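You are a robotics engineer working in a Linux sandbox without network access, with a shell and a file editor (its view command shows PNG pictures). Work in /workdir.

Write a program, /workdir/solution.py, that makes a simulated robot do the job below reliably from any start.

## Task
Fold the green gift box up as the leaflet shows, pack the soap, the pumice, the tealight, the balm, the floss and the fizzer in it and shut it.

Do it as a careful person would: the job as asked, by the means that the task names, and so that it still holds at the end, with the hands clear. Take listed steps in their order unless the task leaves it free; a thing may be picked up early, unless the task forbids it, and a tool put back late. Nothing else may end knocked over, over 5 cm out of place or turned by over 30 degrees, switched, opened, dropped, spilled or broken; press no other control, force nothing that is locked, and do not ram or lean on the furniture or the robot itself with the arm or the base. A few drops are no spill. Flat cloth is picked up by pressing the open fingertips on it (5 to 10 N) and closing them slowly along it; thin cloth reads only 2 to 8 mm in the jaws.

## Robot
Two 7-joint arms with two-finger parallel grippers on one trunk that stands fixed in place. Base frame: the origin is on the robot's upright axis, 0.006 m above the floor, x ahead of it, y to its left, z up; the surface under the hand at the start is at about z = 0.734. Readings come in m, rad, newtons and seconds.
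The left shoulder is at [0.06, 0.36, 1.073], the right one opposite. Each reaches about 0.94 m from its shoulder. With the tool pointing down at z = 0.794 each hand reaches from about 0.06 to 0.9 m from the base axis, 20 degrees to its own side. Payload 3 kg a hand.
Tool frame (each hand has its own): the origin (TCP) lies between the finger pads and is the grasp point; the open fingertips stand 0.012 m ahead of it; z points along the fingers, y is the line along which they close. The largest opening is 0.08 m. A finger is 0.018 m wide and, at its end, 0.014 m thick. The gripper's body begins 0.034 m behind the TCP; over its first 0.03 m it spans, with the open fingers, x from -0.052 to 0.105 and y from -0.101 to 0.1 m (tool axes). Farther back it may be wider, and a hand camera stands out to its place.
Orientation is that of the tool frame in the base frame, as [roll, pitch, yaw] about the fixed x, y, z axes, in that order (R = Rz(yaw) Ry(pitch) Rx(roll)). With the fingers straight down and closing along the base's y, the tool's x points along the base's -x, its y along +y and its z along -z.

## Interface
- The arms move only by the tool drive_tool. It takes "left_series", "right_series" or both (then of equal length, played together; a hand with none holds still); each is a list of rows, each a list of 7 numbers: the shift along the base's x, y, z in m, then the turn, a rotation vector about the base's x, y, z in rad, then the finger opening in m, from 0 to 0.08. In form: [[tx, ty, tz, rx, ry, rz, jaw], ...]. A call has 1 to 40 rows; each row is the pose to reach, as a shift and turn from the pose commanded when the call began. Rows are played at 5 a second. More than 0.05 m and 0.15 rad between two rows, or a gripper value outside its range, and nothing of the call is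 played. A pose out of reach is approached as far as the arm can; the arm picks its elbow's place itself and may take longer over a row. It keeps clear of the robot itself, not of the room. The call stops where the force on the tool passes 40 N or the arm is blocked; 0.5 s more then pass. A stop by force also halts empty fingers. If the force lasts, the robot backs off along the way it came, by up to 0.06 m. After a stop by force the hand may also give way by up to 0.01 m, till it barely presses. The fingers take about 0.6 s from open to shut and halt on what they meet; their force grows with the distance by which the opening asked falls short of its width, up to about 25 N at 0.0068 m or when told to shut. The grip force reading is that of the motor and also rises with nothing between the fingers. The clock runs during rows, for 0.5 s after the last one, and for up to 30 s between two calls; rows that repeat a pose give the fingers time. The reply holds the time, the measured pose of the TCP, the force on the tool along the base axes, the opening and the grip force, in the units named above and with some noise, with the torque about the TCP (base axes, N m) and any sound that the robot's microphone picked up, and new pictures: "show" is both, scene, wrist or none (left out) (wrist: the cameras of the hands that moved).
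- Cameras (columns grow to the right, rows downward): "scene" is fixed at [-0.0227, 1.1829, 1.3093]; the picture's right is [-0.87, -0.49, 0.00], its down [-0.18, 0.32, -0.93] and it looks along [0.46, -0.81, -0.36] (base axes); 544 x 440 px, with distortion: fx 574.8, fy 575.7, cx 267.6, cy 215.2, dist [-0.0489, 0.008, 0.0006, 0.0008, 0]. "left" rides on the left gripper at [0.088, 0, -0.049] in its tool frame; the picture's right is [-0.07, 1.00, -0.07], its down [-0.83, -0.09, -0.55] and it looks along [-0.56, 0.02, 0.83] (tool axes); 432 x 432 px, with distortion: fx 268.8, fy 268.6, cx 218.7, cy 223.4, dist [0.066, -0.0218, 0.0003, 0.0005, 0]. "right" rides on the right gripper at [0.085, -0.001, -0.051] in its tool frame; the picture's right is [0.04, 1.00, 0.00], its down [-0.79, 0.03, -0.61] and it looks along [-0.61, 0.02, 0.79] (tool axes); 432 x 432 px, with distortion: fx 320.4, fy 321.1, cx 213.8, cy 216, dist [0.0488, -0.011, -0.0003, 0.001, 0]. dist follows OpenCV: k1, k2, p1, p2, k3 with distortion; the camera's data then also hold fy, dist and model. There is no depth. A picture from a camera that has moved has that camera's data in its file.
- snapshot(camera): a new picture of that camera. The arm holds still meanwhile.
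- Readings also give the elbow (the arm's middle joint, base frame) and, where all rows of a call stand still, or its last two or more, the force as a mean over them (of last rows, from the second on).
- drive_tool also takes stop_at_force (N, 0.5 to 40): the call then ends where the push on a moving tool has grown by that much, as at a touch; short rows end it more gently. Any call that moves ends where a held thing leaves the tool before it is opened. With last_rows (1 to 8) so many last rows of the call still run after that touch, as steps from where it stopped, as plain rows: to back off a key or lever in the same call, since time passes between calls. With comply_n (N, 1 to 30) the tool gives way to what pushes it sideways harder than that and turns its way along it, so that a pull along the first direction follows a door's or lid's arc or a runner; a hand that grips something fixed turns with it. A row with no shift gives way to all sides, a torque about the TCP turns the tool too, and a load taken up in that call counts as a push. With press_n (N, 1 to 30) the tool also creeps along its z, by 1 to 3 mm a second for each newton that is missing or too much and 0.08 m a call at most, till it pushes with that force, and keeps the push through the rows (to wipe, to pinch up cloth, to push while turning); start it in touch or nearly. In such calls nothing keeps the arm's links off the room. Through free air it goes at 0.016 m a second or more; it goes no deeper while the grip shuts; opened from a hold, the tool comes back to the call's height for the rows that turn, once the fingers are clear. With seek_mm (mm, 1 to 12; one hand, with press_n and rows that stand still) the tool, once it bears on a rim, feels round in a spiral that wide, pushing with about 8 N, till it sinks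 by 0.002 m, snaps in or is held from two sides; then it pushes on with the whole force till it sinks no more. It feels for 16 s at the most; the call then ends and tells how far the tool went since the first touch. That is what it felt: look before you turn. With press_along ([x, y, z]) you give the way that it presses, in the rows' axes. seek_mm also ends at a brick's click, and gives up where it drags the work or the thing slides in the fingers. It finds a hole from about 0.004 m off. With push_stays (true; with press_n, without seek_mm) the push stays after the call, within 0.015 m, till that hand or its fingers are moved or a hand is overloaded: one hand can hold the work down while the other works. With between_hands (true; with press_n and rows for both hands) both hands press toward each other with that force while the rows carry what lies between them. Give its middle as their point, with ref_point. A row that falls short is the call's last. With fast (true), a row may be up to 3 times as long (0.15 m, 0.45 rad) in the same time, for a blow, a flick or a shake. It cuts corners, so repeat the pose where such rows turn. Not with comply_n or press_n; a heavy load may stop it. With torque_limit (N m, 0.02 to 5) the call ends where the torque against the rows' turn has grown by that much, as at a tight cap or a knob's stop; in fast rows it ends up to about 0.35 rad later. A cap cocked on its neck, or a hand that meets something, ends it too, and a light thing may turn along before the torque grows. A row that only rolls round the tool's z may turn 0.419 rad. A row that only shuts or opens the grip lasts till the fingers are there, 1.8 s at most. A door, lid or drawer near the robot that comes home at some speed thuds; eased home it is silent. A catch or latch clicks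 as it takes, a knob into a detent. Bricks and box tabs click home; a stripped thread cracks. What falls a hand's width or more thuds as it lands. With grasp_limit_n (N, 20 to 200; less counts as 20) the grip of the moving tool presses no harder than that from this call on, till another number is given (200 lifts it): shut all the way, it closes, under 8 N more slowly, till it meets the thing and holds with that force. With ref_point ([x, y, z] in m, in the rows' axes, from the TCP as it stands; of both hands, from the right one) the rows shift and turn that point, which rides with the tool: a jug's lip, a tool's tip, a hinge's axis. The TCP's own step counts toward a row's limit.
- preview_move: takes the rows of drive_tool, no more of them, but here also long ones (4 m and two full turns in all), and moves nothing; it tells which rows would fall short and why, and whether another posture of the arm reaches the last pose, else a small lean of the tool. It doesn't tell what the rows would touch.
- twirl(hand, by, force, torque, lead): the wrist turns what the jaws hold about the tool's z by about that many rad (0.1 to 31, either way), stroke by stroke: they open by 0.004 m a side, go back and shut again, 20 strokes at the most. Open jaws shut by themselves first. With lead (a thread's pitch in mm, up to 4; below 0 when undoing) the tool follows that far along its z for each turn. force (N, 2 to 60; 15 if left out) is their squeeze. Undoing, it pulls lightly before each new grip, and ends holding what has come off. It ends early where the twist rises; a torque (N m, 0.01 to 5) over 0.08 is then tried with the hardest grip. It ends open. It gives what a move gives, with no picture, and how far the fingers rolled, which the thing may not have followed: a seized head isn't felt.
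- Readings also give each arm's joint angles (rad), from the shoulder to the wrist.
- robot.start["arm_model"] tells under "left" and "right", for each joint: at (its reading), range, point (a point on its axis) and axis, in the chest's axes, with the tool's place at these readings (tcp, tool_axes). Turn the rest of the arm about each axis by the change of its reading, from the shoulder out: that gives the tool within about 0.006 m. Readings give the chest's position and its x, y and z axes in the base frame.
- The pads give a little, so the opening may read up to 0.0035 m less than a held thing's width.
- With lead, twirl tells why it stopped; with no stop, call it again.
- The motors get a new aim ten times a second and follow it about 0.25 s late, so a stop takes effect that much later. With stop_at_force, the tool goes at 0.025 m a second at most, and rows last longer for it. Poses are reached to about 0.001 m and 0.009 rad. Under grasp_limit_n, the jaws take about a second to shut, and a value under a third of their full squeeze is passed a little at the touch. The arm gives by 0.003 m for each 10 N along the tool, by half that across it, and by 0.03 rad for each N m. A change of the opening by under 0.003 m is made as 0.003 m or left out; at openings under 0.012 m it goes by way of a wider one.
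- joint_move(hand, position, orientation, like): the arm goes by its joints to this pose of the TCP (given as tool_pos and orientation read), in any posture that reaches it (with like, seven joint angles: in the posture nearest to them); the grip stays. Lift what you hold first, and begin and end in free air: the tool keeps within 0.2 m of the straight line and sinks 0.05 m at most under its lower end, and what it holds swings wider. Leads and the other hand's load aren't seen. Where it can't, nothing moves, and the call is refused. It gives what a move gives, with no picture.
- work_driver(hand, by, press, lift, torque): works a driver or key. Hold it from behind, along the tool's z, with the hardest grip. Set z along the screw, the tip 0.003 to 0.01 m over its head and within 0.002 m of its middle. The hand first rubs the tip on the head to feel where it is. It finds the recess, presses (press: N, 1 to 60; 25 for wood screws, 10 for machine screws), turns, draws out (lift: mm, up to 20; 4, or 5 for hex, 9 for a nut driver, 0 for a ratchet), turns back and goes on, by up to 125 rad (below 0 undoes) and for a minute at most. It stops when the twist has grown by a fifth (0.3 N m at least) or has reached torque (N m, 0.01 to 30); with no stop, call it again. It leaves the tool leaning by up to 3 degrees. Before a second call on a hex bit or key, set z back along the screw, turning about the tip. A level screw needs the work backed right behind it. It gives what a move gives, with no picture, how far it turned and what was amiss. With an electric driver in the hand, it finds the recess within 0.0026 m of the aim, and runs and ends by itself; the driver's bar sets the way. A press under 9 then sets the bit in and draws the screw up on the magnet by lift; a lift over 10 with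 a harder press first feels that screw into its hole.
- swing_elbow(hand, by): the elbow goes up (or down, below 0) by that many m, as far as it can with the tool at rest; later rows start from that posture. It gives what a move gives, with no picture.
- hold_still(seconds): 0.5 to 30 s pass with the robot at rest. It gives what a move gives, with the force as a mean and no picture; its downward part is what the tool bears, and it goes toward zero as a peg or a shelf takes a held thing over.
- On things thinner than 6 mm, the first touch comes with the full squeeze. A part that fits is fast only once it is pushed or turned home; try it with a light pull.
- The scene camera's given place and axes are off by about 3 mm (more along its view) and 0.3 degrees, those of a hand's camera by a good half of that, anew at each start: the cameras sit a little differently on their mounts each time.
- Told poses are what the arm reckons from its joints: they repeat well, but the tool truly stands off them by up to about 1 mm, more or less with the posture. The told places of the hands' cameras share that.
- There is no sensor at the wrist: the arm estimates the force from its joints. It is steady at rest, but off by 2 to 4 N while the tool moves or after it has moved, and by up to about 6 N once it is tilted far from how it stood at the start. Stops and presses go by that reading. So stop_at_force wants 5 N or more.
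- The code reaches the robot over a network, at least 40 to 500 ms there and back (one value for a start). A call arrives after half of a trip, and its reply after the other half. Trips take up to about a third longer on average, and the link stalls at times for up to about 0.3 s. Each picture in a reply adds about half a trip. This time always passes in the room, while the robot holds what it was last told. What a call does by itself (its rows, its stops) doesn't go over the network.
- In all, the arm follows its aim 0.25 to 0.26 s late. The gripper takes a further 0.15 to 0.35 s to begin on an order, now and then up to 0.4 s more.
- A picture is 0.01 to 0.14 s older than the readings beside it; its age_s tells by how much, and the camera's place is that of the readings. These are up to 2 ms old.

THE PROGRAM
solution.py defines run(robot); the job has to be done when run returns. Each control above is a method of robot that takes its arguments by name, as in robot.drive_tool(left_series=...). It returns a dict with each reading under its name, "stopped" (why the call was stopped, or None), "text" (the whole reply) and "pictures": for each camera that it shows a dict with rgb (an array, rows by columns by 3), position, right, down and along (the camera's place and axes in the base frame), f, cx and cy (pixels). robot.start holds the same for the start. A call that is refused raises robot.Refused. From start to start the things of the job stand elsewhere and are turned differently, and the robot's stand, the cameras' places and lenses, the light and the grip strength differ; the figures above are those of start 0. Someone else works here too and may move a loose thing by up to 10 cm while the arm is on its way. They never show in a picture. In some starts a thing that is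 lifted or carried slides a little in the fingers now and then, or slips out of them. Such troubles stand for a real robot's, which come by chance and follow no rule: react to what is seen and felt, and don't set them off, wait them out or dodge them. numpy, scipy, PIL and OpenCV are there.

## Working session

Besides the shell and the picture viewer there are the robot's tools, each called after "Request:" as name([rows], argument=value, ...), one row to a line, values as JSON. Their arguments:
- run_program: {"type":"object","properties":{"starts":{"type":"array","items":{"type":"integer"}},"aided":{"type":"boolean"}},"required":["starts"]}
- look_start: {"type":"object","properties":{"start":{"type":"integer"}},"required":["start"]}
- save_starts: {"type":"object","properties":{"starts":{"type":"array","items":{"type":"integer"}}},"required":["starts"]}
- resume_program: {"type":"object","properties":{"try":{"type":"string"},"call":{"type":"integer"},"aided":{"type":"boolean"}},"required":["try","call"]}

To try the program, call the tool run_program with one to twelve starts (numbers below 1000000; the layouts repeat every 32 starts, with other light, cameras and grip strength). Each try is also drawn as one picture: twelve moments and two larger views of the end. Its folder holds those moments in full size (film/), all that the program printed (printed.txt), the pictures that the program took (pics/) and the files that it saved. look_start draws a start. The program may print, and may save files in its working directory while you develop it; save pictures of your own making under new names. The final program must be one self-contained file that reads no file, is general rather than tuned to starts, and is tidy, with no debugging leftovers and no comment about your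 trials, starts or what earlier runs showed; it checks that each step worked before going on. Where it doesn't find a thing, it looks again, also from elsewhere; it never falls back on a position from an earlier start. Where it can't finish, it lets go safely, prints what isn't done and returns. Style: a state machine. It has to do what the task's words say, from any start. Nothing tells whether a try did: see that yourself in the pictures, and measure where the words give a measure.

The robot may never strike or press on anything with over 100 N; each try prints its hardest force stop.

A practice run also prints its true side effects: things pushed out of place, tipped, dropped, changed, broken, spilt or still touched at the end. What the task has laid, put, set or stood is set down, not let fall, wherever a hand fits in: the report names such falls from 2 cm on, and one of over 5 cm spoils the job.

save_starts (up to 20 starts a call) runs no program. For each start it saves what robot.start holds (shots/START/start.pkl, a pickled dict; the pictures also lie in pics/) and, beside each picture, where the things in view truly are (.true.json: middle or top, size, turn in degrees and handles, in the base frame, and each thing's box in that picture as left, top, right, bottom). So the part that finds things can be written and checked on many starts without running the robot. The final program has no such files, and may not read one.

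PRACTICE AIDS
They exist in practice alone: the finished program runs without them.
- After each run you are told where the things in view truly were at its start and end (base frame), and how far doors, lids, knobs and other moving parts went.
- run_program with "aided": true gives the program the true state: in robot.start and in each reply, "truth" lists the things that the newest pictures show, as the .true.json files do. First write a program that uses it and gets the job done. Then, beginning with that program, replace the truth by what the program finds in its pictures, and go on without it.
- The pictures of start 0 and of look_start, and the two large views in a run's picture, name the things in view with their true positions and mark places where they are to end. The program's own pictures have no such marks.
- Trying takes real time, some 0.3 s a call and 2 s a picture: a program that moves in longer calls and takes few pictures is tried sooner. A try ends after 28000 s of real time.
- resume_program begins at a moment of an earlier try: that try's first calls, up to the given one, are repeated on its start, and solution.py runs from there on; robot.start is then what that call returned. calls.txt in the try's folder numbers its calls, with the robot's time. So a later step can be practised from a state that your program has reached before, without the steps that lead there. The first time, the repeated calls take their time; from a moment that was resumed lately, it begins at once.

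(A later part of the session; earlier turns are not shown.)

View /tmp/m.png

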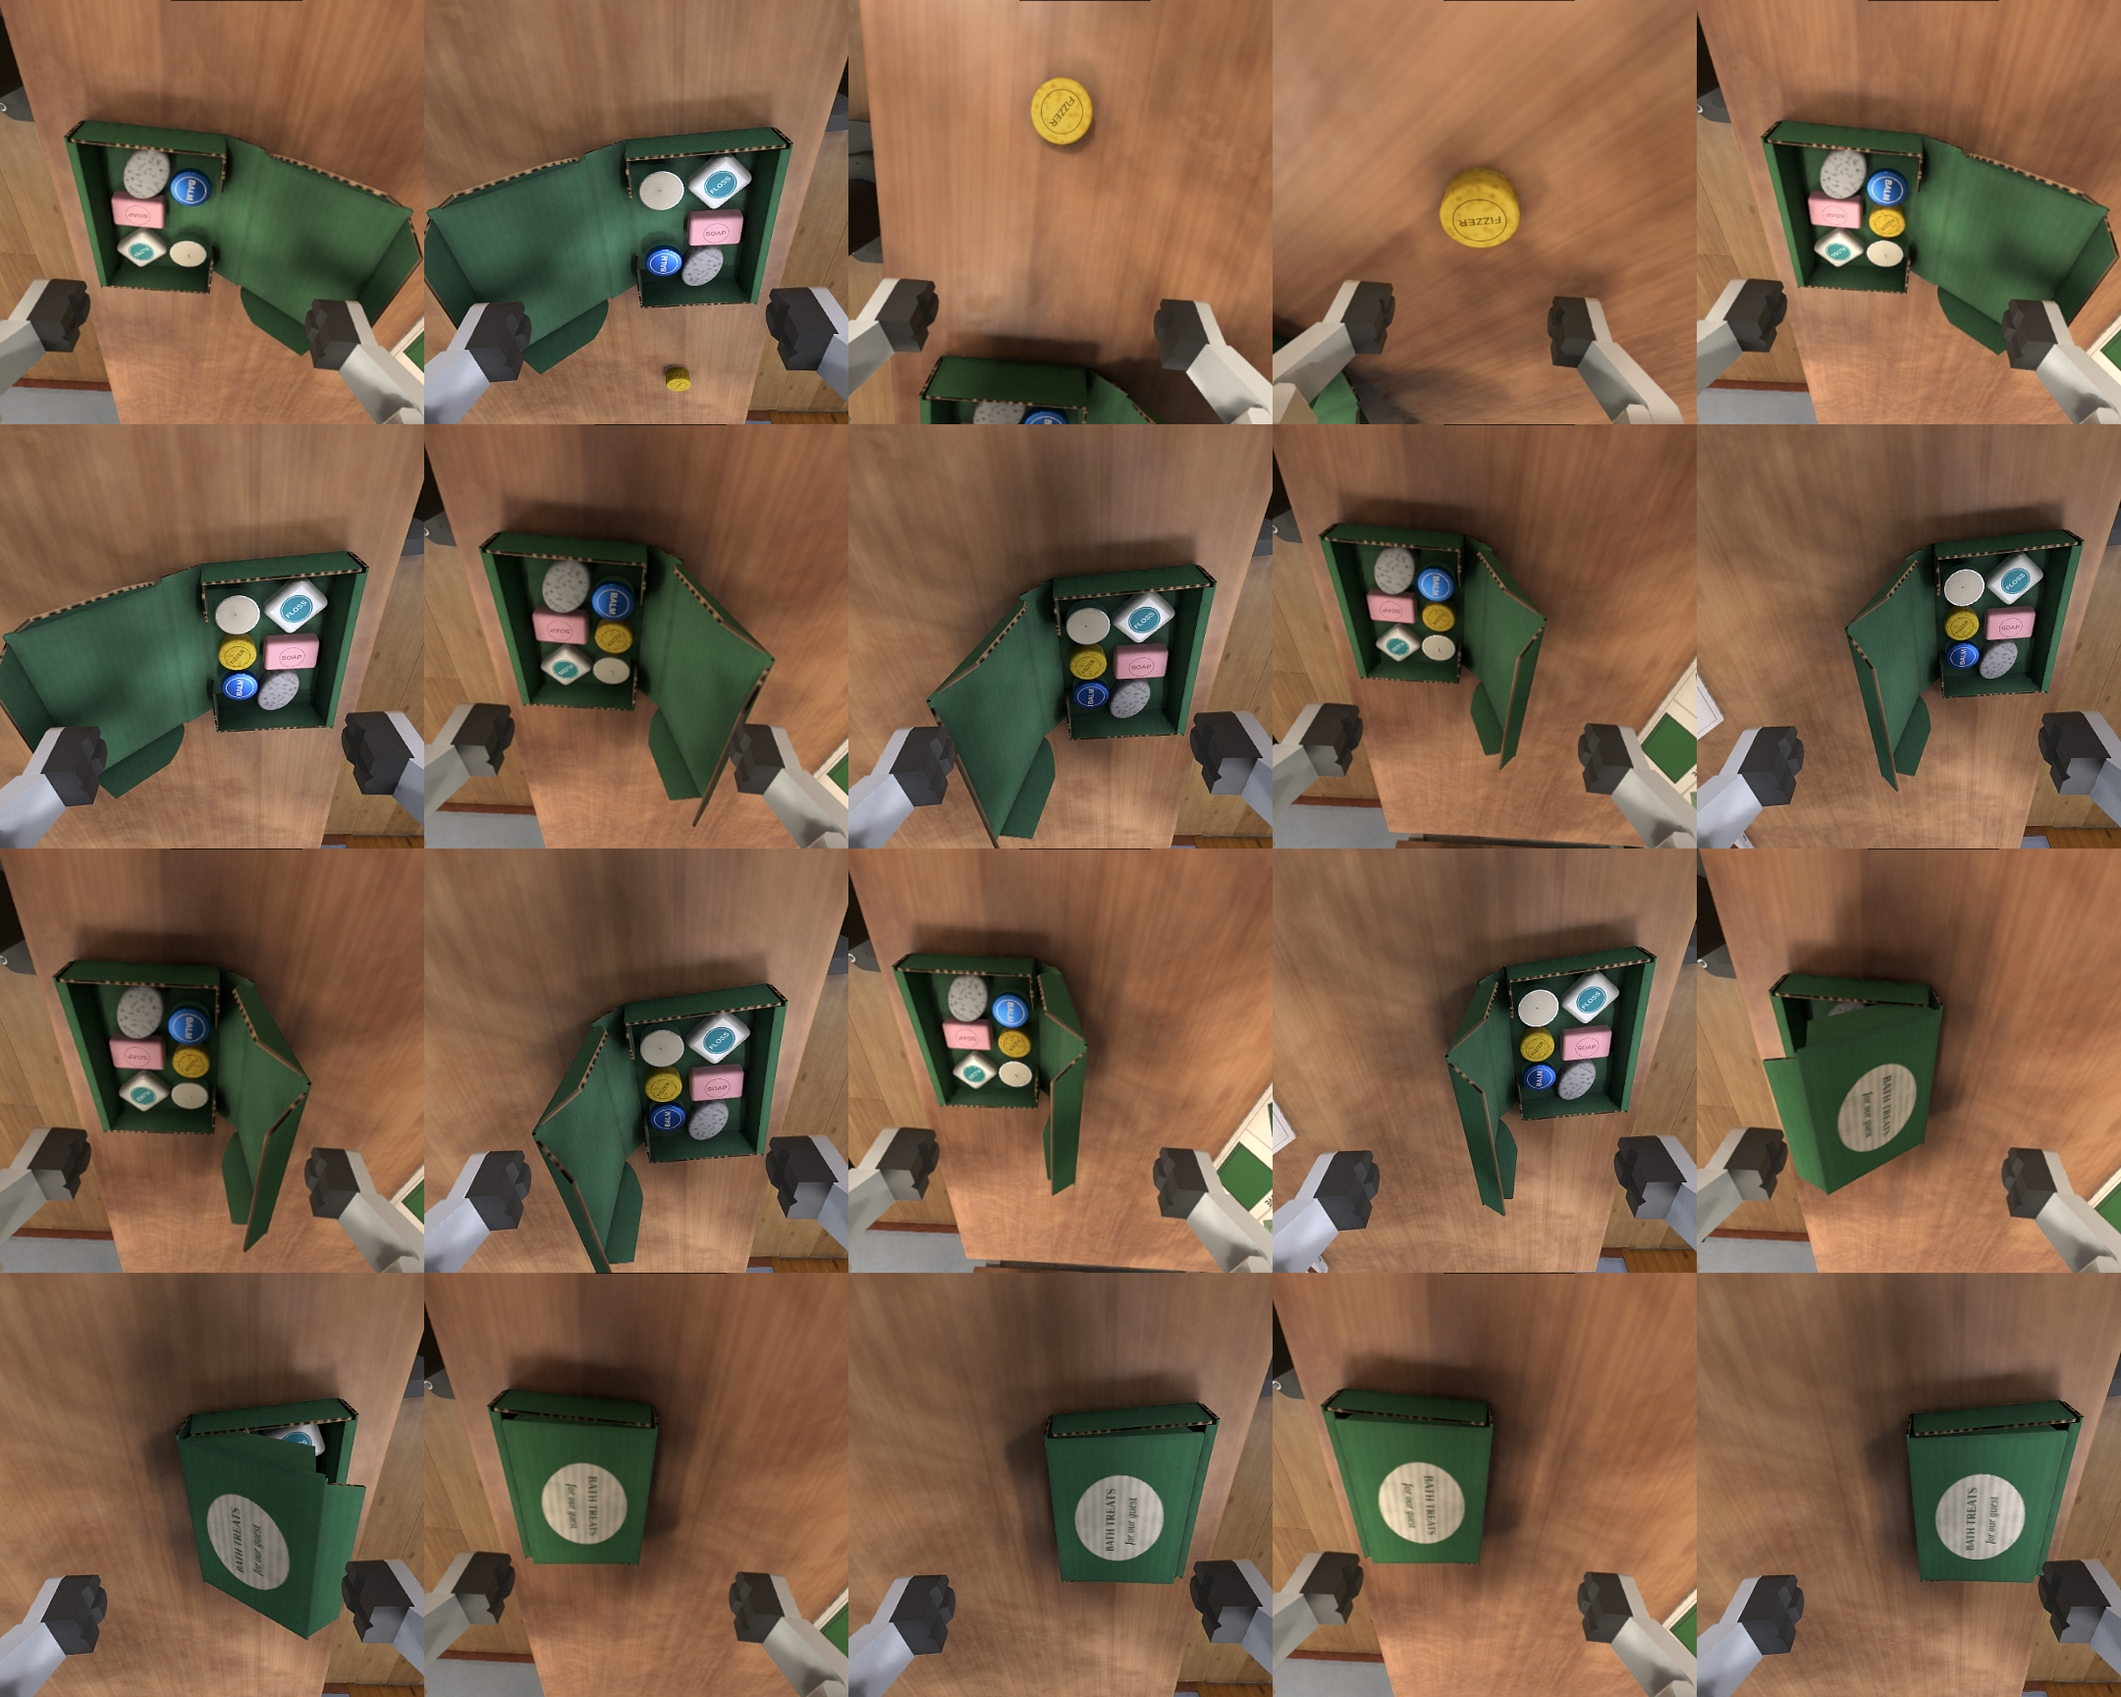

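```bash
cd /workdir; wc -l src/*.py; cat src/g_job.py
```

```text
  232 src/a_geometry.py
  235 src/b_box.py
  170 src/c_things.py
  122 src/d_arms.py
  294 src/e_strokes.py
  112 src/f_handling.py
  500 src/g_job.py
 1665 total
# ---------------------------------------------------------------- the job

SURVEY = ((340, 450, 450, 450), (600, 450, 720, 450), (640, 300, 850, 330),     # the left camera's x and y,
          (640, 160, 850, 70), (560, 160, 640, 130), (450, 160, 460, 160))      # and the x and y that it faces
ROUGH_TABLE = 736                               # the table's height until it has been seen and felt
OVER_EDGE, ON_TABLE, TURNING = 25, 108, 140     # how far behind the table's edge the box is worked on
SIDES = ('left side', 'right side')
EARS = ('left front ear', 'left back ear', 'right front ear', 'right back ear')
FRONT = ('front', 'top', 'inner')
HINGES, WINGS = ('back', 'lid'), ('left wing', 'right wing')
LID = (*HINGES, *WINGS, 'flap')
WINGS_IN = 125      # how far the lid has turned once its wings are between the sides


class Job:
    """The state machine. A state looks, does what is still to do and returns the state to go on with:

    find_box > feel_table > check_cameras > check_hands > raise_sides > turn_ears > fold_front > crease_lid
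    > pack > shut_lid > check_lid. A state that has worked on the box returns itself, so that its work is checked.
    """

    def __init__(self, robot):
        self.arms, self.tries = Arms(robot), Counter()
        self.table, self.edge, self.edge_range, self.first_views = ROUGH_TABLE, None, None, []
        self.box, self.unchanged = None, []     # the box as it should be, and as it may be if the last stroke failed
        self.things, self.fallen, self.failed_grips = {}, set(), []
        self.to_do = ['fold the box', 'pack the things', 'shut the box']

    def run(self):
        state = self.find_box
        try:
            while state:
                try:
                    state = state()
                except Trouble as trouble:
                    print(f'{state.__name__}: {trouble}')
                    self.let_go()
                    self.insist(state.__name__.replace('_', ' '), 24 if state == self.pack else 10)
                    state = self.check_lid if state == self.shut_lid else state
        except Exception as reason:     # whatever ends the job early, the hands let go first
            self.let_go()
            print(f"Stopped: {reason}. Not done: {', '.join(self.to_do)}.")

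    def may_try(self, what, times):
        """Count a try; tells whether it is within so many."""
        self.tries[what] += 1
        return self.tries[what] <= times

    def insist(self, what, times):
        """Count a try at something that has to work, and give up after so many."""
        if not self.may_try(what, times):
            raise GiveUp(f'could not {what}')

    def expect(self, folds):
        """Note what the next stroke is to bring about; gives the box as it is before that."""
        sprung_back = self.box.folded({name: 0.6 * angle for name, angle in folds.items()})
        self.unchanged, self.box = [self.box] + [sprung_back] * bool(folds), self.box.folded(folds)
        return self.unchanged[0]

    # -- states

    def find_box(self):
        """Look over the table for the flat blank."""
        self.first_views = self.survey()
        blank = Box((0, 0, self.table), 0).found_in(self.first_views)
        if blank is None:
            raise Trouble('the flat box is not to be seen')
        self.box = blank.snapped(self.first_views, z_spread=30)
        self.edge_range, self.table = [200, self.box.origin[0]], self.box.origin[2]
        del self.tries['feel for the edge']
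        return self.feel_table

    def feel_table(self):
        """Feel for table just behind the edge that was seen, and for air just before it."""
        if not self.may_try('feel for the edge', 3):
            return self.find_box
        self.edge = find_table_edge([self.first_views[:2], self.first_views[2:]], self.table, *self.edge_range)
        self.note_survey(self.first_views)

        def room(k, x):
            point = self.edge.point(k * x, -5)[None]
            return min(room_among(self.things.values(), point), self.box.distance(point)[0], 45) - abs(x - 170) / 100

        spots = {k: max(range(120, 380, 10), key=lambda x: room(k, x)) for k in SIDE}

        def touches(y, *depths):
            self.arms.travel({k: self.edge.side(k, x, y, 25) for k, x in spots.items()}, self.table + 60)
            self.arms.go({k: self.edge.side(k, x, y, 10) for k, x in spots.items()}, 6)
            for depth in depths:
                self.arms.go({k: self.edge.side(k, x, y, -depth) for k, x in spots.items()}, 2, wait=1)
                if max(map(self.arms.held_up, SIDE)) > 3.5:
                    break
            return [self.arms.held_up(k) > 1.5 for k in SIDE]

        if not all(touches(-5, 3, 6, 9, 12)):
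            self.edge_range[0] = self.edge.origin[0] + 4
            raise Trouble("the table's edge is farther than it looked")
        self.table = self.edge.origin[2] = self.box.origin[2] = np.mean([self.arms.measured(k)[2] for k in SIDE]) - TIP
        if any(touches(-24, 5)):
            self.edge_range[1] = self.edge.origin[0] - 4
            raise Trouble("the table's edge is nearer than it looked")
        return self.check_cameras

    def check_cameras(self):
        """Learn from the blank how the cameras sit on the hands."""
        self.hover(ELBOWS_UP)
        views = self.arms.look()
        blank = self.box.fitted(views)
        earlier = self.first_views if np.linalg.norm(blank.origin - self.box.origin) < 7 else self.survey()
        self.arms.camera_errors = camera_errors(blank, earlier + views)
        return self.check_hands

    def check_hands(self):
        """Learn from the blank how far wide elbows put the hands off."""
        self.hover(ELBOWS_UP)
        self.see_box(())
        self.hover(ELBOWS_WIDE)
        for k, view in zip(SIDE, self.arms.look()):
            self.arms.correct(k, hand_error(self.box, view))
        return self.raise_sides

    def raise_sides(self):
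        """Stand both sides up, with the blank's front over the table's edge."""
        self.see_box([name for name in SIDES + EARS if self.box.folds[name]])
        for k, side in SIDE.items():
            step = f'raise the {side} side'
            if self.box.folds[f'{side} side'] < (84, 80, 76, 65)[self.tries[step]]:
                if self.is_ready(OVER_EDGE, k, slack=1):
                    self.insist(step, 3)
                    box = self.expect({f'{side} side': 92, f'{side} front ear': -33, f'{side} back ear': -33})
                    raise_side(self.arms, box, k, 9 * self.tries[step])
                return self.raise_sides
        return self.turn_ears

    def turn_ears(self):
        """Turn the sides' four ears inward."""
        self.see_box(SIDES + EARS)
        for k, side in reversed(SIDE.items()):
            ears = {end: name for end, name in ((-1, f'{side} front ear'), (1, f'{side} back ear'))
                    if self.box.folds[name] < 62}
            if ears:
                if self.is_ready(ON_TABLE, k):
                    self.insist(f'turn the {side} ears in', 3)
                    fold_ears(self.arms, self.expect(dict.fromkeys(ears.values(), 85)), k, list(ears))
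                return self.turn_ears
        self.slide_box(ON_TABLE, -1)    # taking it between the hands stands the sides straight again
        return self.fold_front

    def fold_front(self):
        """Roll the front wall over the ears and press its tabs into the floor until they click."""
        self.see_box(SIDES + FRONT if self.box.folds['front'] else SIDES)
        step, rolled = 'fold the front wall and seat its tabs', self.box.folds['front'] > 80
        if rolled and ('click' in self.arms.sounds or not self.may_try('press the tabs again', 2)):
            self.box = self.box.folded(dict.fromkeys(FRONT + SIDES + ('left front ear', 'right front ear'), 90))
            return self.crease_lid
        if self.is_ready(ON_TABLE, -1):
            self.insist(step, 6)
            box, self.arms.sounds = self.expect(dict.fromkeys(FRONT, 90)), ''
            (straddle_front if rolled else roll_front)(self.arms, box, -1)
            lock_front(self.arms, box, -1)
        return self.fold_front

    def crease_lid(self):
        """Raise the back wall and bend the lid's wings and flap inward."""
        if self.box.folds['flap']:
            self.see_box(LID, lift=50)
        else:
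            self.see_box(HINGES + WINGS if self.box.folds['back'] else ())
        nearer = nearer_hand(self.box.point(0, 220))
        for k, name in ((1, 'right wing'), (-1, 'left wing'), (nearer, 'flap')):
            if self.box.folds[name] < 25:
                if self.is_ready(ON_TABLE):
                    self.insist(f'crease the {name}', 3)
                    box = self.expect({name: 56, 'back': 33 if name == 'flap' else 44})
                    (crease_flap if name == 'flap' else crease_wing)(self.arms, box, k)
                return self.crease_lid
        self.to_do = ['pack the things', 'shut the box']
        return self.pack

    def pack(self):
        """Lay the next thing into the box, until all are seen to lie well in it."""
        contents = self.see_contents(self.see_box(HINGES))
        if not self.is_ready(ON_TABLE, slack=5):
            return self.pack
        fallen_in = [name for name in self.fallen if is_inside(self.box, self.things[name].place)]
        for name in [*fallen_in, *KINDS]:
            if name not in contents or not self.lies_well(contents[name]) and self.may_try(f'tidy the {name}', 2):
                self.insist(f'pack the {name}', 10)
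                self.hover(ELBOWS_UP)
                thing = self.see_thing(name)
                if not self.lies_well(thing) or name in self.fallen and self.may_try(f'lay the {name} anew', 4):
                    self.move_thing(thing, [], into_box=True)
                else:
                    self.fallen.discard(name)
                return self.pack
        self.to_do = ['shut the box']
        return self.shut_lid

    def shut_lid(self):
        """Lower the lid with its wings inside, tuck its flap in and press it home."""
        self.insist('shut the lid', 5)
        self.hover(ELBOWS_WIDE)
        box = self.expect(dict.fromkeys(LID, 90))
        k = 1 if (wrap(box.yaw + 90) > 0) == (box.origin[0] > 500) else -1     # so that the other arm has room
        if box.lid_turn() < WINGS_IN:
            lower_lid(self.arms, box, k)
        else:
            self.arms.go({k: at_front(box, k, -110, 115)})
        tuck_flap(self.arms, box, k)
        press_lid(self.arms, box, k)
        return self.check_lid

    def check_lid(self):
        """End the job if the lid lies level and neither a wing nor the flap sticks out."""
        views = self.see_box(HINGES)
        if self.box.lid_turn() < WINGS_IN:
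            self.see_box(LID, lift=50)
            return self.shut_lid if self.is_ready(ON_TABLE, slack=5) else self.check_lid
        shut = self.box.folded(dict.fromkeys(LID, 90))
        left_out = any(shut.folded({name: 10}).cover(views) > shut.cover(views) for name in (*WINGS, 'flap'))
        if left_out or self.box.lid_turn() < 176:
            return self.shut_lid
        print('The box is folded, packed and shut.')
        return None

    # -- looking

    def survey(self):
        """Views of the whole table; each survey is taken from a little elsewhere."""
        self.tries['survey'] += 1
        aside = 40 * ((self.tries['survey'] - 1) % 3)
        self.arms.go({k: raised(q, self.table + 330) for k, q in self.arms.aim.items()})
        views = []
        for x, y, to_x, to_y in SURVEY:
            self.arms.go({k: self.arms.facing(k, (x, -k * (y + aside), self.table + 410), (to_x, -k * to_y, self.table))
                          for k in SIDE}, 45)
            views += self.arms.look()
        return views

    def hover(self, postures=None, lift=0):
        """Bring both hands to where their cameras see the box from either side; lifted, they see all of the lid."""
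        x, y, _ = self.edge.local(self.box.point(0, 50 + 0.7 * lift))
        frame = Frame(self.edge.point(x, max(y, 75)), self.edge.yaw)
        self.arms.settle({k: leaned(k, frame.side(k, 110, 0, 195 + lift, 0, 80), frame.origin) for k in SIDE},
                         self.table + 110, postures)

    def see_box(self, names, lift=0):
        """Look at the box, and update its place and the named creases."""
        for attempt in range(4):
            self.hover(lift=60 if attempt == 2 else lift)
            views = self.arms.look()
            box = self.box.fitted(views, names)
            box = max([box] + [other.fitted(views, names) for other in self.unchanged], key=lambda b: b.merit(views))
            if box.support(views) > 0.4:
                moved, self.box, self.unchanged = np.linalg.norm(box.origin - self.box.origin), box, []
                if moved < 30:
                    return views
            elif attempt == 2:
                self.hover(ELBOWS_UP)
                self.box = self.box.found_in(self.survey()) or self.box
        raise Trouble("the box doesn't look as it should")

    def is_on_table(self, places):
        depth = self.edge.local(places)[..., 1]
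        return (depth > 0) & (depth < 520) & (np.linalg.norm(places[..., :2], axis=-1) < 980)

    def note(self, found):
        """Note where these things lie on the table, unless an overturned thing may have been taken for them."""
        for name, thing in found.items():
            packed = name not in self.fallen and is_inside(self.box, self.things.get(name, thing).place)
            if not packed and room_among([other for other in self.others(thing) if other.plain], thing.place[None]) > 0:
                self.things[name] = thing

    def note_survey(self, views, wanted=None):
        """Note the things in these views; a fallen one that is wanted may be known by its outline alone."""
        middles = [view.eye + view.axes[:, 2] * (self.table - view.eye[2]) / view.axes[2, 2] for view in views]
        patches = [Patch(view, middle, 300) for view, middle in zip(views, middles)]
        found = find_things(patches, self.is_on_table)
        self.note(found)
        if wanted in self.fallen - set(found):
            others = self.others(self.things[wanted])
            allowed = [self.is_on_table(patch.places) & patch.is_free(others) for patch in patches]
            match = best_match(wanted, patches, allowed, FACES[0])
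            if match.score > GOOD_OUTLINE:
                self.things[wanted] = match

    def see_contents(self, views):
        """The things that lie in the box, less those that fell and want a closer look."""
        found = find_things([Patch(view, self.box.point(0, 10, 3), 120) for view in views],
                            lambda places: is_inside(self.box, places))
        found |= {name: thing for name, thing in self.things.items()
                  if thing.plain and is_inside(self.box, thing.place)}
        contents = {name: thing.snapped(views, self.things.get(name, thing).scale)
                    for name, thing in found.items() if name not in self.fallen}
        self.things.update(contents)
        return contents

    def others(self, thing):
        return [other for other in self.things.values() if other.name != thing.name]

    def lies_well(self, thing):
        """Whether the thing lies flat on the box's floor and leaves room for the lid."""
        return thing.flat and thing.place[2] < self.table + 6 and room_for_lid(self.box, thing.outline()[0]) > -2

    def reach(self, k, q):
        """Bring one hand to this pose, while the other one stands clear."""
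        self.arms.travel({k: q, -k: self.edge.side(-k, 400, 150, 195, 0, 80)}, self.table + 135)

    def look_down(self, place, aside=0):
        k = nearer_hand(place)
        q = pose((place[0], place[1] - k * aside, self.table + 215), 180 + 90 * k, -20, 0, 80, self.arms.mounts[k][0])
        self.reach(k, leaned(k, q, place))
        return self.arms.look([k])[0]

    def see_near(self, last):
        """The thing as it now lies near its last known place, or None."""
        floor = vec(*last.place[:2], self.table + 3 * is_inside(self.box, last.place))
        views = [self.look_down(floor)]
        if last.name in self.fallen or last.plain or is_inside(self.box, floor):
            views.append(self.look_down(floor, 90))
            return (find_fallen(last.name, views, floor, self.others(last))
                    or find_fallen(last.name, views[::-1], floor, self.others(last)))
        found = find_things([Patch(views[0], floor, 150)], self.is_on_table)
        self.note(found)
        return found[last.name].snapped(views) if last.name in found else None

    def see_thing(self, name):
        """Where the thing lies now: where it was last seen, or wherever a new survey shows it."""
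        for _ in range(4):
            last = self.things.get(name)
            thing = last and self.see_near(last)
            if not thing or not self.is_on_table(thing.place):
                self.fallen |= {name} & set(self.things)
                self.note_survey(self.survey(), name)
                continue
            self.things[name] = thing
            if np.linalg.norm((thing.place - last.place)[:2]) < 30:
                return thing
        raise Trouble(f'the {name} is not to be seen')

    # -- making room

    def stand(self, depth, k):
        """Where the box is to stand: square to the edge, within reach and not too near the shoulder on side k."""
        aside = next((x for x in range(0, 70, 5)
                      if not k or np.linalg.norm(from_shoulder(k, self.edge.point(k * (240 - x), -30))) > 305), 70)
        return Frame(self.edge.point(-k * aside, min(depth, max(85, 580 - self.edge.origin[0]))), self.edge.yaw)

    def is_ready(self, depth, k=0, slack=2):
        """Whether the box and the arms are ready for a stroke of hand k; if not, takes a step toward that."""
        x, y, _ = self.stand(depth, k).local(self.box.origin)
        slack *= max(1, self.tries['slide the box into place'] / 3)
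        if abs(x) > 12 * slack or abs(y) > 5 * slack or abs(wrap(self.box.yaw - self.edge.yaw)) > 2.5 * slack:
            self.slide_box(depth, k)
            return False
        del self.tries['slide the box into place']
        self.hover(ELBOWS_WIDE)
        return True

    def slide_box(self, depth, k):
        """Clear the way and slide the box toward its stand; large turns are made in steps, well on the table."""
        turn = wrap(self.box.yaw + 90)
        goal = self.stand(depth if abs(turn) < 50 else ON_TABLE, k)
        if abs(turn) > 100:
            goal = Frame(self.edge.point(0, TURNING), -90 + 90 * np.sign(turn))
        way = [self.box.toward(goal, share) for share in np.linspace(0, 1, 11)]
        if 'pack the things' not in self.to_do or not self.clear(way):
            self.insist('slide the box into place', 9)
            self.hover(ELBOWS_WIDE)
            box, self.box = self.expect({}), Box(way[-1].origin, way[-1].yaw, self.box.folds)
            if box.lid_turn() > 15:
                return draw(self.arms, box, way)
            come_beside(self.arms, box)
            if self.may_try('feel beside the box', 1):
                feel_beside(self.arms, box)
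            slide(self.arms, box, way)

    def room_from_work(self, places, way):
        """How far these places lie outside of where the hands work and where the box is to slide."""
        x, y, _ = self.edge.local(places).T
        left, right = (self.edge.local(self.stand(0, k).origin)[0] for k in (1, -1))
        rooms = [np.max([0.6 * left - 245 - x, x - 0.6 * right - 245, y - 400], 0)]
        for frame in way:
            x, y, _ = frame.local(places).T
            rooms += [Box(frame.origin, frame.yaw, self.box.folds).distance(places) - 42,
                      np.hypot(abs(x) - 145, y - 25) - 62]
        return np.min(rooms, 0)

    def clear(self, way):
        """Put aside the things that lie in the way; tells whether there were any."""
        while len(self.things) < len(KINDS) and self.may_try('find all the things', 2):
            self.note_survey(self.survey())
        in_the_way = [thing for thing in self.things.values()
                      if not is_inside(self.box, thing.place) and self.room_from_work(thing.place, way) < 0]
        if in_the_way:
            self.hover(ELBOWS_UP)
        for thing in sorted(in_the_way, key=lambda thing: thing.place[0]):
            self.insist(f'put the {thing.name} aside', 6)
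            self.move_thing(self.see_thing(thing.name), way)
        return bool(in_the_way)

    def free_place(self, k, thing, others, way):
        """A place near the thing that is within reach and clear of the work and of the others."""
        places = np.array([self.edge.point(k * x, y) for x in range(260, 580, 15) for y in range(80, 340, 15)])
        ends = [-400, 400] + [other.place[1] for other in self.things.values()]
        rooms = [self.room_from_work(places, way) - 20, (room_among(others, places[:, None]) - 70) / 2,
                 REACH - 60 - np.array([np.linalg.norm(from_shoulder(k, place)) for place in places]),
                 places[:, 1] - min(ends), max(ends) - places[:, 1]]
        return places[np.argmax(np.minimum(rooms, 0).sum(0) - np.linalg.norm(places - thing.place, axis=1) / 30)]

    # -- carrying

    def move_thing(self, thing, way, into_box=False):
        """Carry the thing into the box, or else to a free place from which it can be packed."""
        k, others = nearer_hand(thing.place), self.others(thing)
        grip = choose_grip(k, thing, others, self.box, self.failed_grips) if thing.flat else None
        if grip is None:
            return self.set_free(k, thing)
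        across = thing.round or abs(wrap(grip[3] - thing.yaw, 180)) < 10
        if into_box and across and np.abs(grip[4:6]).max() < 1:
            laid = choose_slot(thing, [other for other in others if is_inside(self.box, other.place)], self.box)
            goal = pose(laid.place + (0, 0, GRIP_HEIGHT), 180 + 22 * k + wrap(laid.yaw - 22 * k, 180))
        else:
            laid = replace(thing, place=self.free_place(k, thing, others, way))
            goal = opened(shifted(grip, laid.place - thing.place), 0)
        self.take(k, thing, grip)
        return self.carry(k, laid, goal)

    def set_free(self, k, thing):
        """Nudge a thing that stands on its edge or lies in a corner toward where it has the most room."""
        def room(way):
            place = (thing.place + way)[None]
            walls = (room_for_lid(self.box, place) if is_inside(self.box, thing.place) else
                     min(self.box.distance(place)[0], self.edge.local(place)[0, 1]))
            return min(walls, 60) + min(room_among(self.others(thing), place), 30) / 2

        way = max((rz(thing.yaw + turn)[:, 1] * 28 for turn in range(0, 360, 45 if thing.flat else 180)), key=room)
        above = thing.place + (0, 0, thing.size[2] + 18) + 2 * unit(way)
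        self.reach(k, leaned(k, pose(above, 180 + 45 * k + wrap(thing.yaw + 90 - 45 * k, 180)), above))
        self.fallen.add(thing.name)
        nudge(self.arms, k, way, not thing.flat)

    def take(self, k, thing, grip):
        """Grip the thing, if it is still there, and check the grip by its width."""
        self.reach(k, shifted(grip, (0, 0, 55)))
        patch = Patch(self.arms.look([k])[0], thing.place, 70)
        near = np.linalg.norm(patch.places - thing.place, axis=2) < 9
        if (patch.search(thing.name, near, thing.face if thing.plain else None).score < 0.3
                and self.may_try(f'look again for the {thing.name}', 3)):
            raise Trouble(f'the {thing.name} is no longer under the hand')
        self.failed_grips.append(grip)
        with suppress(Trouble):
            self.arms.go({k: grip}, 5, stop_at_force=12)
        if np.linalg.norm((self.arms.aim[k] - grip)[:3]) > 5:
            raise Trouble(f'the fingers find no room beside the {thing.name}')
        grip = self.arms.aim[k]
        self.arms.go({k: opened(grip, 0)}, wait=3, grasp_limit_n=20)
        if abs(self.arms.measured(k)[6] + 1 - width_of(thing, grip[3])) > 6:
            self.arms.go({k: grip}, wait=2)
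            raise Trouble(f'the {thing.name} is not in the grip as it should be')
        self.arms.load = k, thing, opened(self.failed_grips.pop(), 0)

    def carry(self, k, laid, goal):
        """Carry what the hand holds to where it is to lie, and set it down there."""
        start, lead = opened(self.arms.aim[k], 0), goal[:3] - laid.place
        self.arms.go({k: [np.r_[point + lead, start[3:]] for point in lift_way(self.box, k, start[:3] - lead)]
                      + [np.r_[point + lead, goal[3:]] for point in lift_way(self.box, k, laid.place)[::-1]]}, 24)
        set_down(self.arms, k, goal, 5 if is_inside(self.box, laid.place) else 16)
        self.things[laid.name], self.arms.load = laid, None
        self.fallen.discard(laid.name)
        self.arms.go({k: shifted(self.arms.aim[k], (0, 0, 60))}, 15, grasp_limit_n=200)

    def let_go(self):
        """Put back what is carried, open the hands and draw them clear."""
        if self.arms.load:
            k, thing, grip = self.arms.load
            with suppress(Trouble):
                self.arms.go({k: opened(self.arms.aim[k], 0)}, wait=3)
                if self.arms.measured(k)[6] > 10:
                    self.carry(k, thing, grip)
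        if self.arms.load:
            if self.arms.measured(k)[6] > 10:
                with suppress(Trouble):
                    self.arms.go({k: shifted(self.arms.aim[k], (0, 0, -55))}, 5, stop_at_force=8)
            self.things[thing.name] = replace(thing, place=vec(*self.arms.aim[k][:2], self.table))
            self.fallen.add(thing.name)
            self.arms.load = None
        for k in SIDE:
            with suppress(Trouble):
                q = opened(self.arms.aim[k], max(25, self.arms.measured(k)[6] + 4))
                self.arms.go({k: q}, wait=3, grasp_limit_n=200)
        for k in SIDE:
            with suppress(Trouble):
                q = self.arms.aim[k]
                back = shifted(q, -40 * axes(q)[:, 2] * (q[2] < self.table + 170))
                self.arms.go({k: [back, raised(back, self.table + 170)]}, 10)


def run(robot):
    Job(robot).run()
```

```bash
cd /workdir; cat src/e_strokes.py
```

```text
# ---------------------------------------------------------------- strokes on the box

INNER_EDGE, OUTER_EDGE = (-HALF, 0, TIP), (HALF, 0, TIP)    # of the fingertips


def clamp(frame, k, x, y, z, tilt=0):
    """A hand's pose against the box's side, leaned inward if it is far away."""
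    for lean in range(0, 25, 2):
        q = frame.side(k, x, y, z + 2 * HALF * sind(max(tilt - lean, -1.3)), tilt - lean, at=INNER_EDGE)
        if np.linalg.norm(from_shoulder(k, q[:3] - 207 * axes(q)[:, 2])) < REACH:
            break
    return q


def side_grip(box, frame, k, gap, z=0, share=1):
    """Hand k beside the box that lies in this frame: z higher than in the grip, and by this share of the way round."""
    about = -1 if abs(wrap(box.yaw + 90)) > 100 else 1
    frame, fold = Frame(frame.origin, share * wrap(frame.yaw + 90 * about) - 90), box.folds[f'{SIDE[about * k]} side']
    y = 45 if min(box.folds['left side'], box.folds['right side']) > 60 else 25 * about    # raised sides are slippery,
    if fold > 60:                                                                          # so push on the back ears
        return clamp(frame, k, 93 + gap + max(gap, 0), y, 2.5 + z, 2)
    return clamp(frame, k, 91.5 + 37 * cosd(fold) + gap, y, 1.5 + z)


def come_beside(arms, box):
    """Bring the hands over either side of the box, by an arc that keeps the arms apart."""
    arms.go({k: [side_grip(box, box, k, 12, 130, 0.5), side_grip(box, box, k, 8, 60)] for k in SIDE})


def feel_beside(arms, box):
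    """Touch the table beside the box, to learn the hands' exact heights."""
    for z, step in ((5, 12), (-4.5, 1.6)):
        arms.go({k: side_grip(box, box, k, 8, z) for k in SIDE}, step, wait=1)
    for k in SIDE:
        if abs(3 - arms.held_up(k)) < 2:
            arms.correct(k, vec(0, 0, 3 - arms.held_up(k)))


def slide(arms, box, way):
    """Take the box between both hands and slide it through these frames."""
    for gap, z, step in ((8, 6, 12), (8, 0, 2), (-1.8, 0, 3)):
        arms.go({k: side_grip(box, way[0], k, gap, z) for k in SIDE}, step)
    arms.go({k: [side_grip(box, frame, k, -1.8) for frame in way] for k in SIDE}, 11, 3.5, wait=1)
    arms.go({k: side_grip(box, way[-1], k, 7, 1.5) for k in SIDE}, 5)
    arms.go({k: [side_grip(box, way[-1], k, 9, 60), side_grip(box, way[-1], k, 12, 130, 0.5)] for k in SIDE})


def raise_side(arms, box, k, seconds):
    """Lift a side from under the table's edge and crease it well past upright."""
    def under(reach, z, y=-52, tilt=30):
        return box.side(k, 91.5 + reach, y, z, tilt, at=(-HALF, 0, 3))

    def lifting(angle, y=-52):
        return under(37 * cosd(angle) + 1.5 * sind(angle), 37 * sind(angle), y)

    def pushing(angle, tilt=8, radius=29):
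        c, s = cosd(angle), sind(angle)
        return box.side(k, 91.5 + radius * c + 1.5 * s, -10, 1.5 + radius * s - 1.5 * c, tilt, at=INNER_EDGE)

    def holding(z):
        return box.side(-k, 42, 40, z, 13, 30, OUTER_EDGE)

    arms.go({-k: [holding(60), holding(7)], k: [under(50, 60, tilt=12), under(50, 10)]}, 20)
    arms.go({-k: holding(-5), k: under(50, 0)}, 2.5)
    arms.go({k: [*map(lifting, range(0, 71, 10)), lifting(85, -30), pushing(112, 25), pushing(125, 15)]}, 5, 4)
    arms.go({k: [pushing(140), pushing(162)]}, 2, 4, wait=5 * seconds)
    arms.go({k: [pushing(140), pushing(115, radius=31), pushing(100, radius=55)]}, 8)
    arms.go({-k: holding(60), k: pushing(90, radius=80)}, 20)


def fold_ears(arms, box, k, ends):
    """Sweep a side's ears (-1 the front one, 1 the back one) round until they lie against it."""
    def holding(z):
        return box.side(-k, 60, 5, z, 5, 30, OUTER_EDGE)

    def sweep(end, angle, radius, corner, z, x=93):
        c, s = cosd(angle), sind(angle)
        return box.side(k, x - radius * s + 1.5 * c, end * (61 + radius * c + 1.5 * s), z, 8,
                        at=(corner * HALF, -19 * end, -4))

    arms.go({-k: [holding(60), holding(7)], k: sweep(ends[0], 0, 24, -1, 80, 140)})
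    arms.go({-k: holding(-3)}, 2.5)
    for end in ends:
        arms.go({k: [sweep(end, 0, 24, -1, z, 140) for z in (80, 32)]}, 20)
        arms.go({k: [sweep(end, *stage) for stage in (
            (0, 36, -1, 32), (30, 38, -1, 32), (60, 37, -1, 33), (90, 35, -1, 35),
            (105, 19, 1, 36), (125, 27, 1, 35), (145, 31, 1, 34), (160, 32, 1, 34))]}, 8, wait=12)
        arms.go({k: [sweep(end, *stage) for stage in ((120, 33, 1, 34), (80, 33, 1, 38), (70, 35, 1, 80))]}, 12)
    arms.go({-k: holding(60)}, 20)


def front_grip(box, k, z=12, jaw=0, y=-60.5):
    return box.side(k, 62, y, z, 11, jaw)


def roll_front(arms, box, k):
    """Raise the front wall, roll its top and inner wall over the ears and down inside, and pinch them together."""
    def holding(z):
        return box.side(-k, 36, 86, z, 6, 80, OUTER_EDGE)

    def under(y, z, x=87, tilt=35):
        return box.side(k, x, y, z, tilt, 36, (-HALF, 36.4, -2))

    def behind(wall, top, radius, gap=1.5):
        c, s = cosd(wall + top), sind(wall + top)
        y, z = -64 - 38 * cosd(wall) - radius * c - gap * s, 1.5 + 38 * sind(wall) + radius * s - gap * c
        return box.side(k, 50, y, z, 10, 40, (0, 20 + THICK, TIP))

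    def cupping(wall, jaw=80, roll=30, gap=1.5, up=0):
        return box.side(k, 54, -64 - 38 * cosd(wall) - gap, max(1.5 + 38 * sind(wall), 15) + up, 10, jaw,
                        (0, -jaw / 2, TIP - 6), roll)

    def over(angle):
        c, s = cosd(angle), sind(angle)
        return box.side(k, 54 + angle / 10, -57 + 25 * c + 1.5 * s, 41 - 25 * s + 1.5 * c, 10, 40, (0, 20, TIP))

    def astride(inner, jaw, z=5):
        return front_grip(box, k, z, jaw, inner - jaw / 2)

    wall, creased = box.folds['front'], box.folds['top'] + box.folds['inner'] > 60
    approach = ([cupping(wall, gap=9, up=up) for up in (60, 5)] if creased else
                [under(-128, 80, 110, 15), under(-128, 10, 110)])
    arms.go({-k: [holding(60), holding(7)], k: approach}, 20)
    arms.go({-k: holding(-5)}, 2.5)
    if creased:
        closing = [cupping(90, jaw, 34) for jaw in range(72, 31, -8)]
        arms.go({k: [*map(cupping, np.linspace(wall, 90, 6)), *closing]}, 4, wait=1)
        arms.go({k: cupping(90, 32, 15)}, 3, 4)
    else:
        arms.go({k: [under(-128, -1, 110), *(under(*yz) for yz in (
            (-128, -1), (-126, 22), (-113, 44), (-95, 58), (-78, 63), (-62, 64)))]}, 6, wait=12)
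        arms.go({k: [under(-95, 58), under(-118, 45), under(-150, 45, 90), behind(30, 0, 35, 8)]}, 11)
        arms.go({k: [behind(60, 0, 35), behind(90, 0, 35, 5), behind(90, 20, 35), behind(90, 45, 36),
                     behind(90, 70, 40), over(0)]}, 3, 4)
    arms.go({k: [*map(over, (25, 50, 70)), astride(-42, 40, 10)]}, 3, 4)
    arms.go({k: [astride(-40, jaw) for jaw in (40, 36, 32, 28, 25)]}, 4, wait=1)
    arms.go({-k: holding(60)}, 15)
    for inner, jaw in ((-45.5, 20), (-49.5, 16), (-53.5, 12), (-57.5, 6)):
        arms.go({k: astride(inner, jaw)}, 3, wait=2)


def straddle_front(arms, box, k):
    """Set the fingers astride a front wall that is rolled already."""
    arms.go({k: front_grip(box, k, 70, 34)})
    arms.go({k: front_grip(box, k, 5, 34)}, 12)
    arms.go({k: front_grip(box, k, 5, 13)}, wait=3)


def lock_front(arms, box, k):
    """With the double wall pinched so that its tabs meet their slots, press them home."""
    def pressing(z):
        return box.side(-k, 62, -58, z, 13, at=(0, 7, TIP))

    arms.go({-k: [pressing(70), pressing(50)], k: front_grip(box, k, 5)}, 15)
    arms.go({-k: pressing(34)}, 2.5, wait=2)
    arms.go({k: front_grip(box, k, 5, 13)}, wait=3)
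    if 'click' not in arms.sounds:
        arms.go({-k: pressing(31)}, 1, wait=8)
    arms.go({-k: [pressing(48), pressing(70)], k: [front_grip(box, k, z, 30) for z in (5, 70)]}, 8)


def take_front(arms, box, k, other, z=12):
    """Pinch the front wall with hand k, while the other hand goes to its pose."""
    arms.go({k: [front_grip(box, k, 70, 30), front_grip(box, k, z, 30)], -k: other}, 20)
    arms.go({k: [front_grip(box, k, z, 14), front_grip(box, k, z)]}, wait=4)


def leave_front(arms, box, k, z=12):
    arms.go({k: front_grip(box, k, z, 30)}, wait=3)
    arms.go({k: front_grip(box, k, 70, 30)}, 20)


def draw(arms, box, way):
    """Take the box by the top of its front wall, clear of the lid and the things, and draw it through these frames."""
    k = -1 if wrap(box.yaw + 90) > 0 else 1
    aside = way[-1].side(-k, 300, 50, 195, 0, 80)
    arms.go({k: [front_grip(box, k, z, 30, -105) for z in (195, 70)], -k: aside}, 20)
    take_front(arms, box, k, aside, 26)
    arms.go({k: [front_grip(frame, k, 26) for frame in way]}, 8, 3, wait=1)
    leave_front(arms, way[-1], k, 26)


def crease_wing(arms, box, k):
    """Stand the back wall and lid up, pinch a wing and turn it inward."""
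    def under(angle, x=100, tilt=35, jaw=80, radius=126):
        y, z = 65.5 + radius * cosd(angle), radius * sind(angle) - 21.5
        return box.side(k, x, y, z, tilt, jaw, (-HALF, jaw / 2, TIP))

    def pinching(angle, jaw=0, back=0):
        x, y = 86.7 + 9 * cosd(angle), 64 - 9 * sind(angle)
        return box.side(k, x, y, 117, 25, jaw, (-HALF, 0, TIP + back), swing=-angle)

    back = box.folds['back']
    take_front(arms, box, -k, box.side(k, 160, 110, 130, 20, 80))
    if back < 35:
        tipping = [swung(front_grip(box, -k), box.point(0, -65.5), box.turn[:, 0], angle) for angle in (0, 10, 20)]
        arms.go({-k: tipping}, turn=4)
        arms.go({k: [under(37, 140, 28), under(37)]}, 15)
        arms.go({-k: tipping[::-1]}, turn=4)
    else:
        arms.go({k: [under(37, 140, 28), under(min(back - 9, 37), 115), under(min(back - 9, 37))]}, 15)
    arms.go({-k: front_grip(box, -k, 10)})
    arms.go({k: [under(50), under(65), under(80, 98, 30), under(90, 96, 25, radius=138)]}, 10, wait=5)
    arms.go({k: [under(90, 96, 25, jaw, 138) for jaw in (70, 60, 50, 40, 30, 20, 12)] + [pinching(0)]}, wait=4)
    arms.go({k: list(map(pinching, range(15, 106, 15)))}, wait=12)
    arms.go({k: [pinching(80), pinching(60), pinching(60, 25)]}, wait=3)
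    arms.go({k: pinching(60, 25, 60)}, 10)
    arms.go({k: box.side(k, 130, 50, 190, 5, 30)})
    leave_front(arms, box, -k)


def crease_flap(arms, box, k):
    """Pinch the lid's flap from above and bend it inward."""
    def pinching(angle, jaw=0, roll=0, out=0, up=0):
        y, z = 64 + 156.3 * cosd(angle) + out, 1.5 + 156.3 * sind(angle) + up
        return box.side(k, 45, y, z, 10, jaw, (0, 0, TIP + 4), roll)

    slope = box.folds['back'] + 0.76 * box.folds['lid']
    take_front(arms, box, -k, pinching(slope, 70, 0, 10, 70))
    arms.go({-k: front_grip(box, -k, 10), k: pinching(slope, 70, 0, 10)}, 15)
    arms.go({k: [pinching(slope, jaw, 0, min(10, jaw / 2 - 1.5)) for jaw in (50, 35, 28, 22, 16, 10, 3, 0)]}, wait=3)
    arms.go({k: [pinching(35, roll=15), pinching(22, roll=35)]}, 8, 5, wait=12)
    arms.go({k: [pinching(35), pinching(35, 40)]}, 8, 5, wait=3)
    arms.go({k: pinching(45, 40, up=70)}, 10)
    leave_front(arms, box, -k)


def ridge(slope):
    """Where (y, z) the crease between lid and flap is while the back wall stands and the lid slopes so."""
    return vec(64 - 118.3 * cosd(slope), 41 + 118.3 * sind(slope))


def lower_lid(arms, box, k):
    """Swing the lid over by its flap and lead it down with the wings squeezed between the sides."""
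    def holding(z):
        return box.side(-k, 20, -60, z, 38, at=OUTER_EDGE, swing=-58)

    def leading(yz, x=48):
        return leaned(k, box.side(k, x, *yz, 0, 66, (HALF, -33, TIP), -27, -90), box.point(k * x, *yz))

    def on_flap(back, lid, radius=13):
        turns = np.cumsum([back, lid, 60, -90])
        return vec(64, 1.5) + vec(38, 118.3, radius, 1.5) @ np.c_[cosd(turns), sind(turns)]

    def on_ridge(slope, squeeze=0):
        return leading(ridge(slope) + sag - (slope / 8, 0), 48 - squeeze)

    def on_wing(slope, squeeze=0):
        return box.side(-k, 107 - squeeze, *(ridge(slope) + sag - (0, 32)), 4, at=(-HALF, -THICK, TIP))

    soft = 0.9 * max(box.folds['lid'], 0)       # a lid that has been bent before gives way sooner than the back wall
    start, sag = on_flap(box.folds['back'], box.folds['lid']), soft * vec(0.6, -0.15)
    stages = [on_flap(back - soft, lid + soft, radius) for back, lid, radius in (
        (45, 2, 13), (57, 5, 13), (69, 8, 13), (80, 12, 13), (87, 17, 13), (90, 25, 11))]
    arms.go({-k: [holding(110), holding(52)], k: [leading(start + (22, 70)), leading(start + (22, 0))]})
    arms.go({-k: holding(31)}, 2.5)
    arms.go({k: [leading(start)] + [leading(yz) for yz in stages if yz[0] < start[0] - 5] + [on_ridge(54)]}, 9)
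    arms.go({-k: [holding(70), box.side(-k, 145, -58, 85, 12, swing=-28), on_wing(54, -43), on_wing(54)]}, 20)
    steps = ((54, 21), (44, 21), (34, 21), (24, 21), (23, 8))
    arms.go({k: [on_ridge(*step) for step in steps], -k: [on_wing(*step) for step in steps]}, 4)


def at_front(box, k, y, z):
    return box.side(k, 15, y, z, 15, 80, INNER_EDGE, swing=-90)


def tuck_flap(arms, box, k):
    """While one hand cages the lid and the back wall, the other pushes the flap in behind the front wall."""
    def caging(slope, up=0, back=0):
        q = box.side(-k, -8, 65.5, 0, 8, 80, (-HALF, 40, TIP), -22, 45)
        _, y, z = box.local(finger(q, -k)).T
        return shifted(q, box.turn @ (0, back, up + np.max(41 + (64 - y) * sind(slope) / cosd(slope) - z)))

    def on_flap(angle):
        c, s = cosd(angle - 20), sind(angle - 20)
        return at_front(box, k, *(ridge(20) + (-22 * c - 1.5 * s, -1.5 - 22 * s + 1.5 * c)))

    arms.go({-k: [raised(arms.aim[-k], box.origin[2] + 110), caging(20, 60, 24), caging(20, 6, 24)]}, 15)
    arms.go({-k: caging(20)}, 3)
    arms.go({k: [raised(arms.aim[k], box.origin[2] + 115), at_front(box, k, -72, 100), at_front(box, k, -72, 78)]}, 15)
    arms.go({k: list(map(on_flap, (60, 75, 90, 112)))}, 4, wait=1)
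    arms.go({k: at_front(box, k, -49, 44), -k: caging(10, -2)}, 2, wait=1)
    arms.go({k: [at_front(box, k, -62, 50), at_front(box, k, -62, 80)], -k: caging(6, -2)}, 8)
    arms.go({-k: caging(6, 10, 5)}, 8)
    arms.go({-k: shifted(caging(6, 110, 10), -60 * k * box.turn[:, 0])}, 15)


def press_lid(arms, box, k):
    """Press the lid home near its front."""
    arms.go({k: [at_front(box, k, -40, 80), at_front(box, k, -40, 62)]}, 12)
    arms.go({k: at_front(box, k, -40, 39.5)}, 2.5, wait=6)
    arms.go({k: at_front(box, k, -40, 100)}, 12)
```

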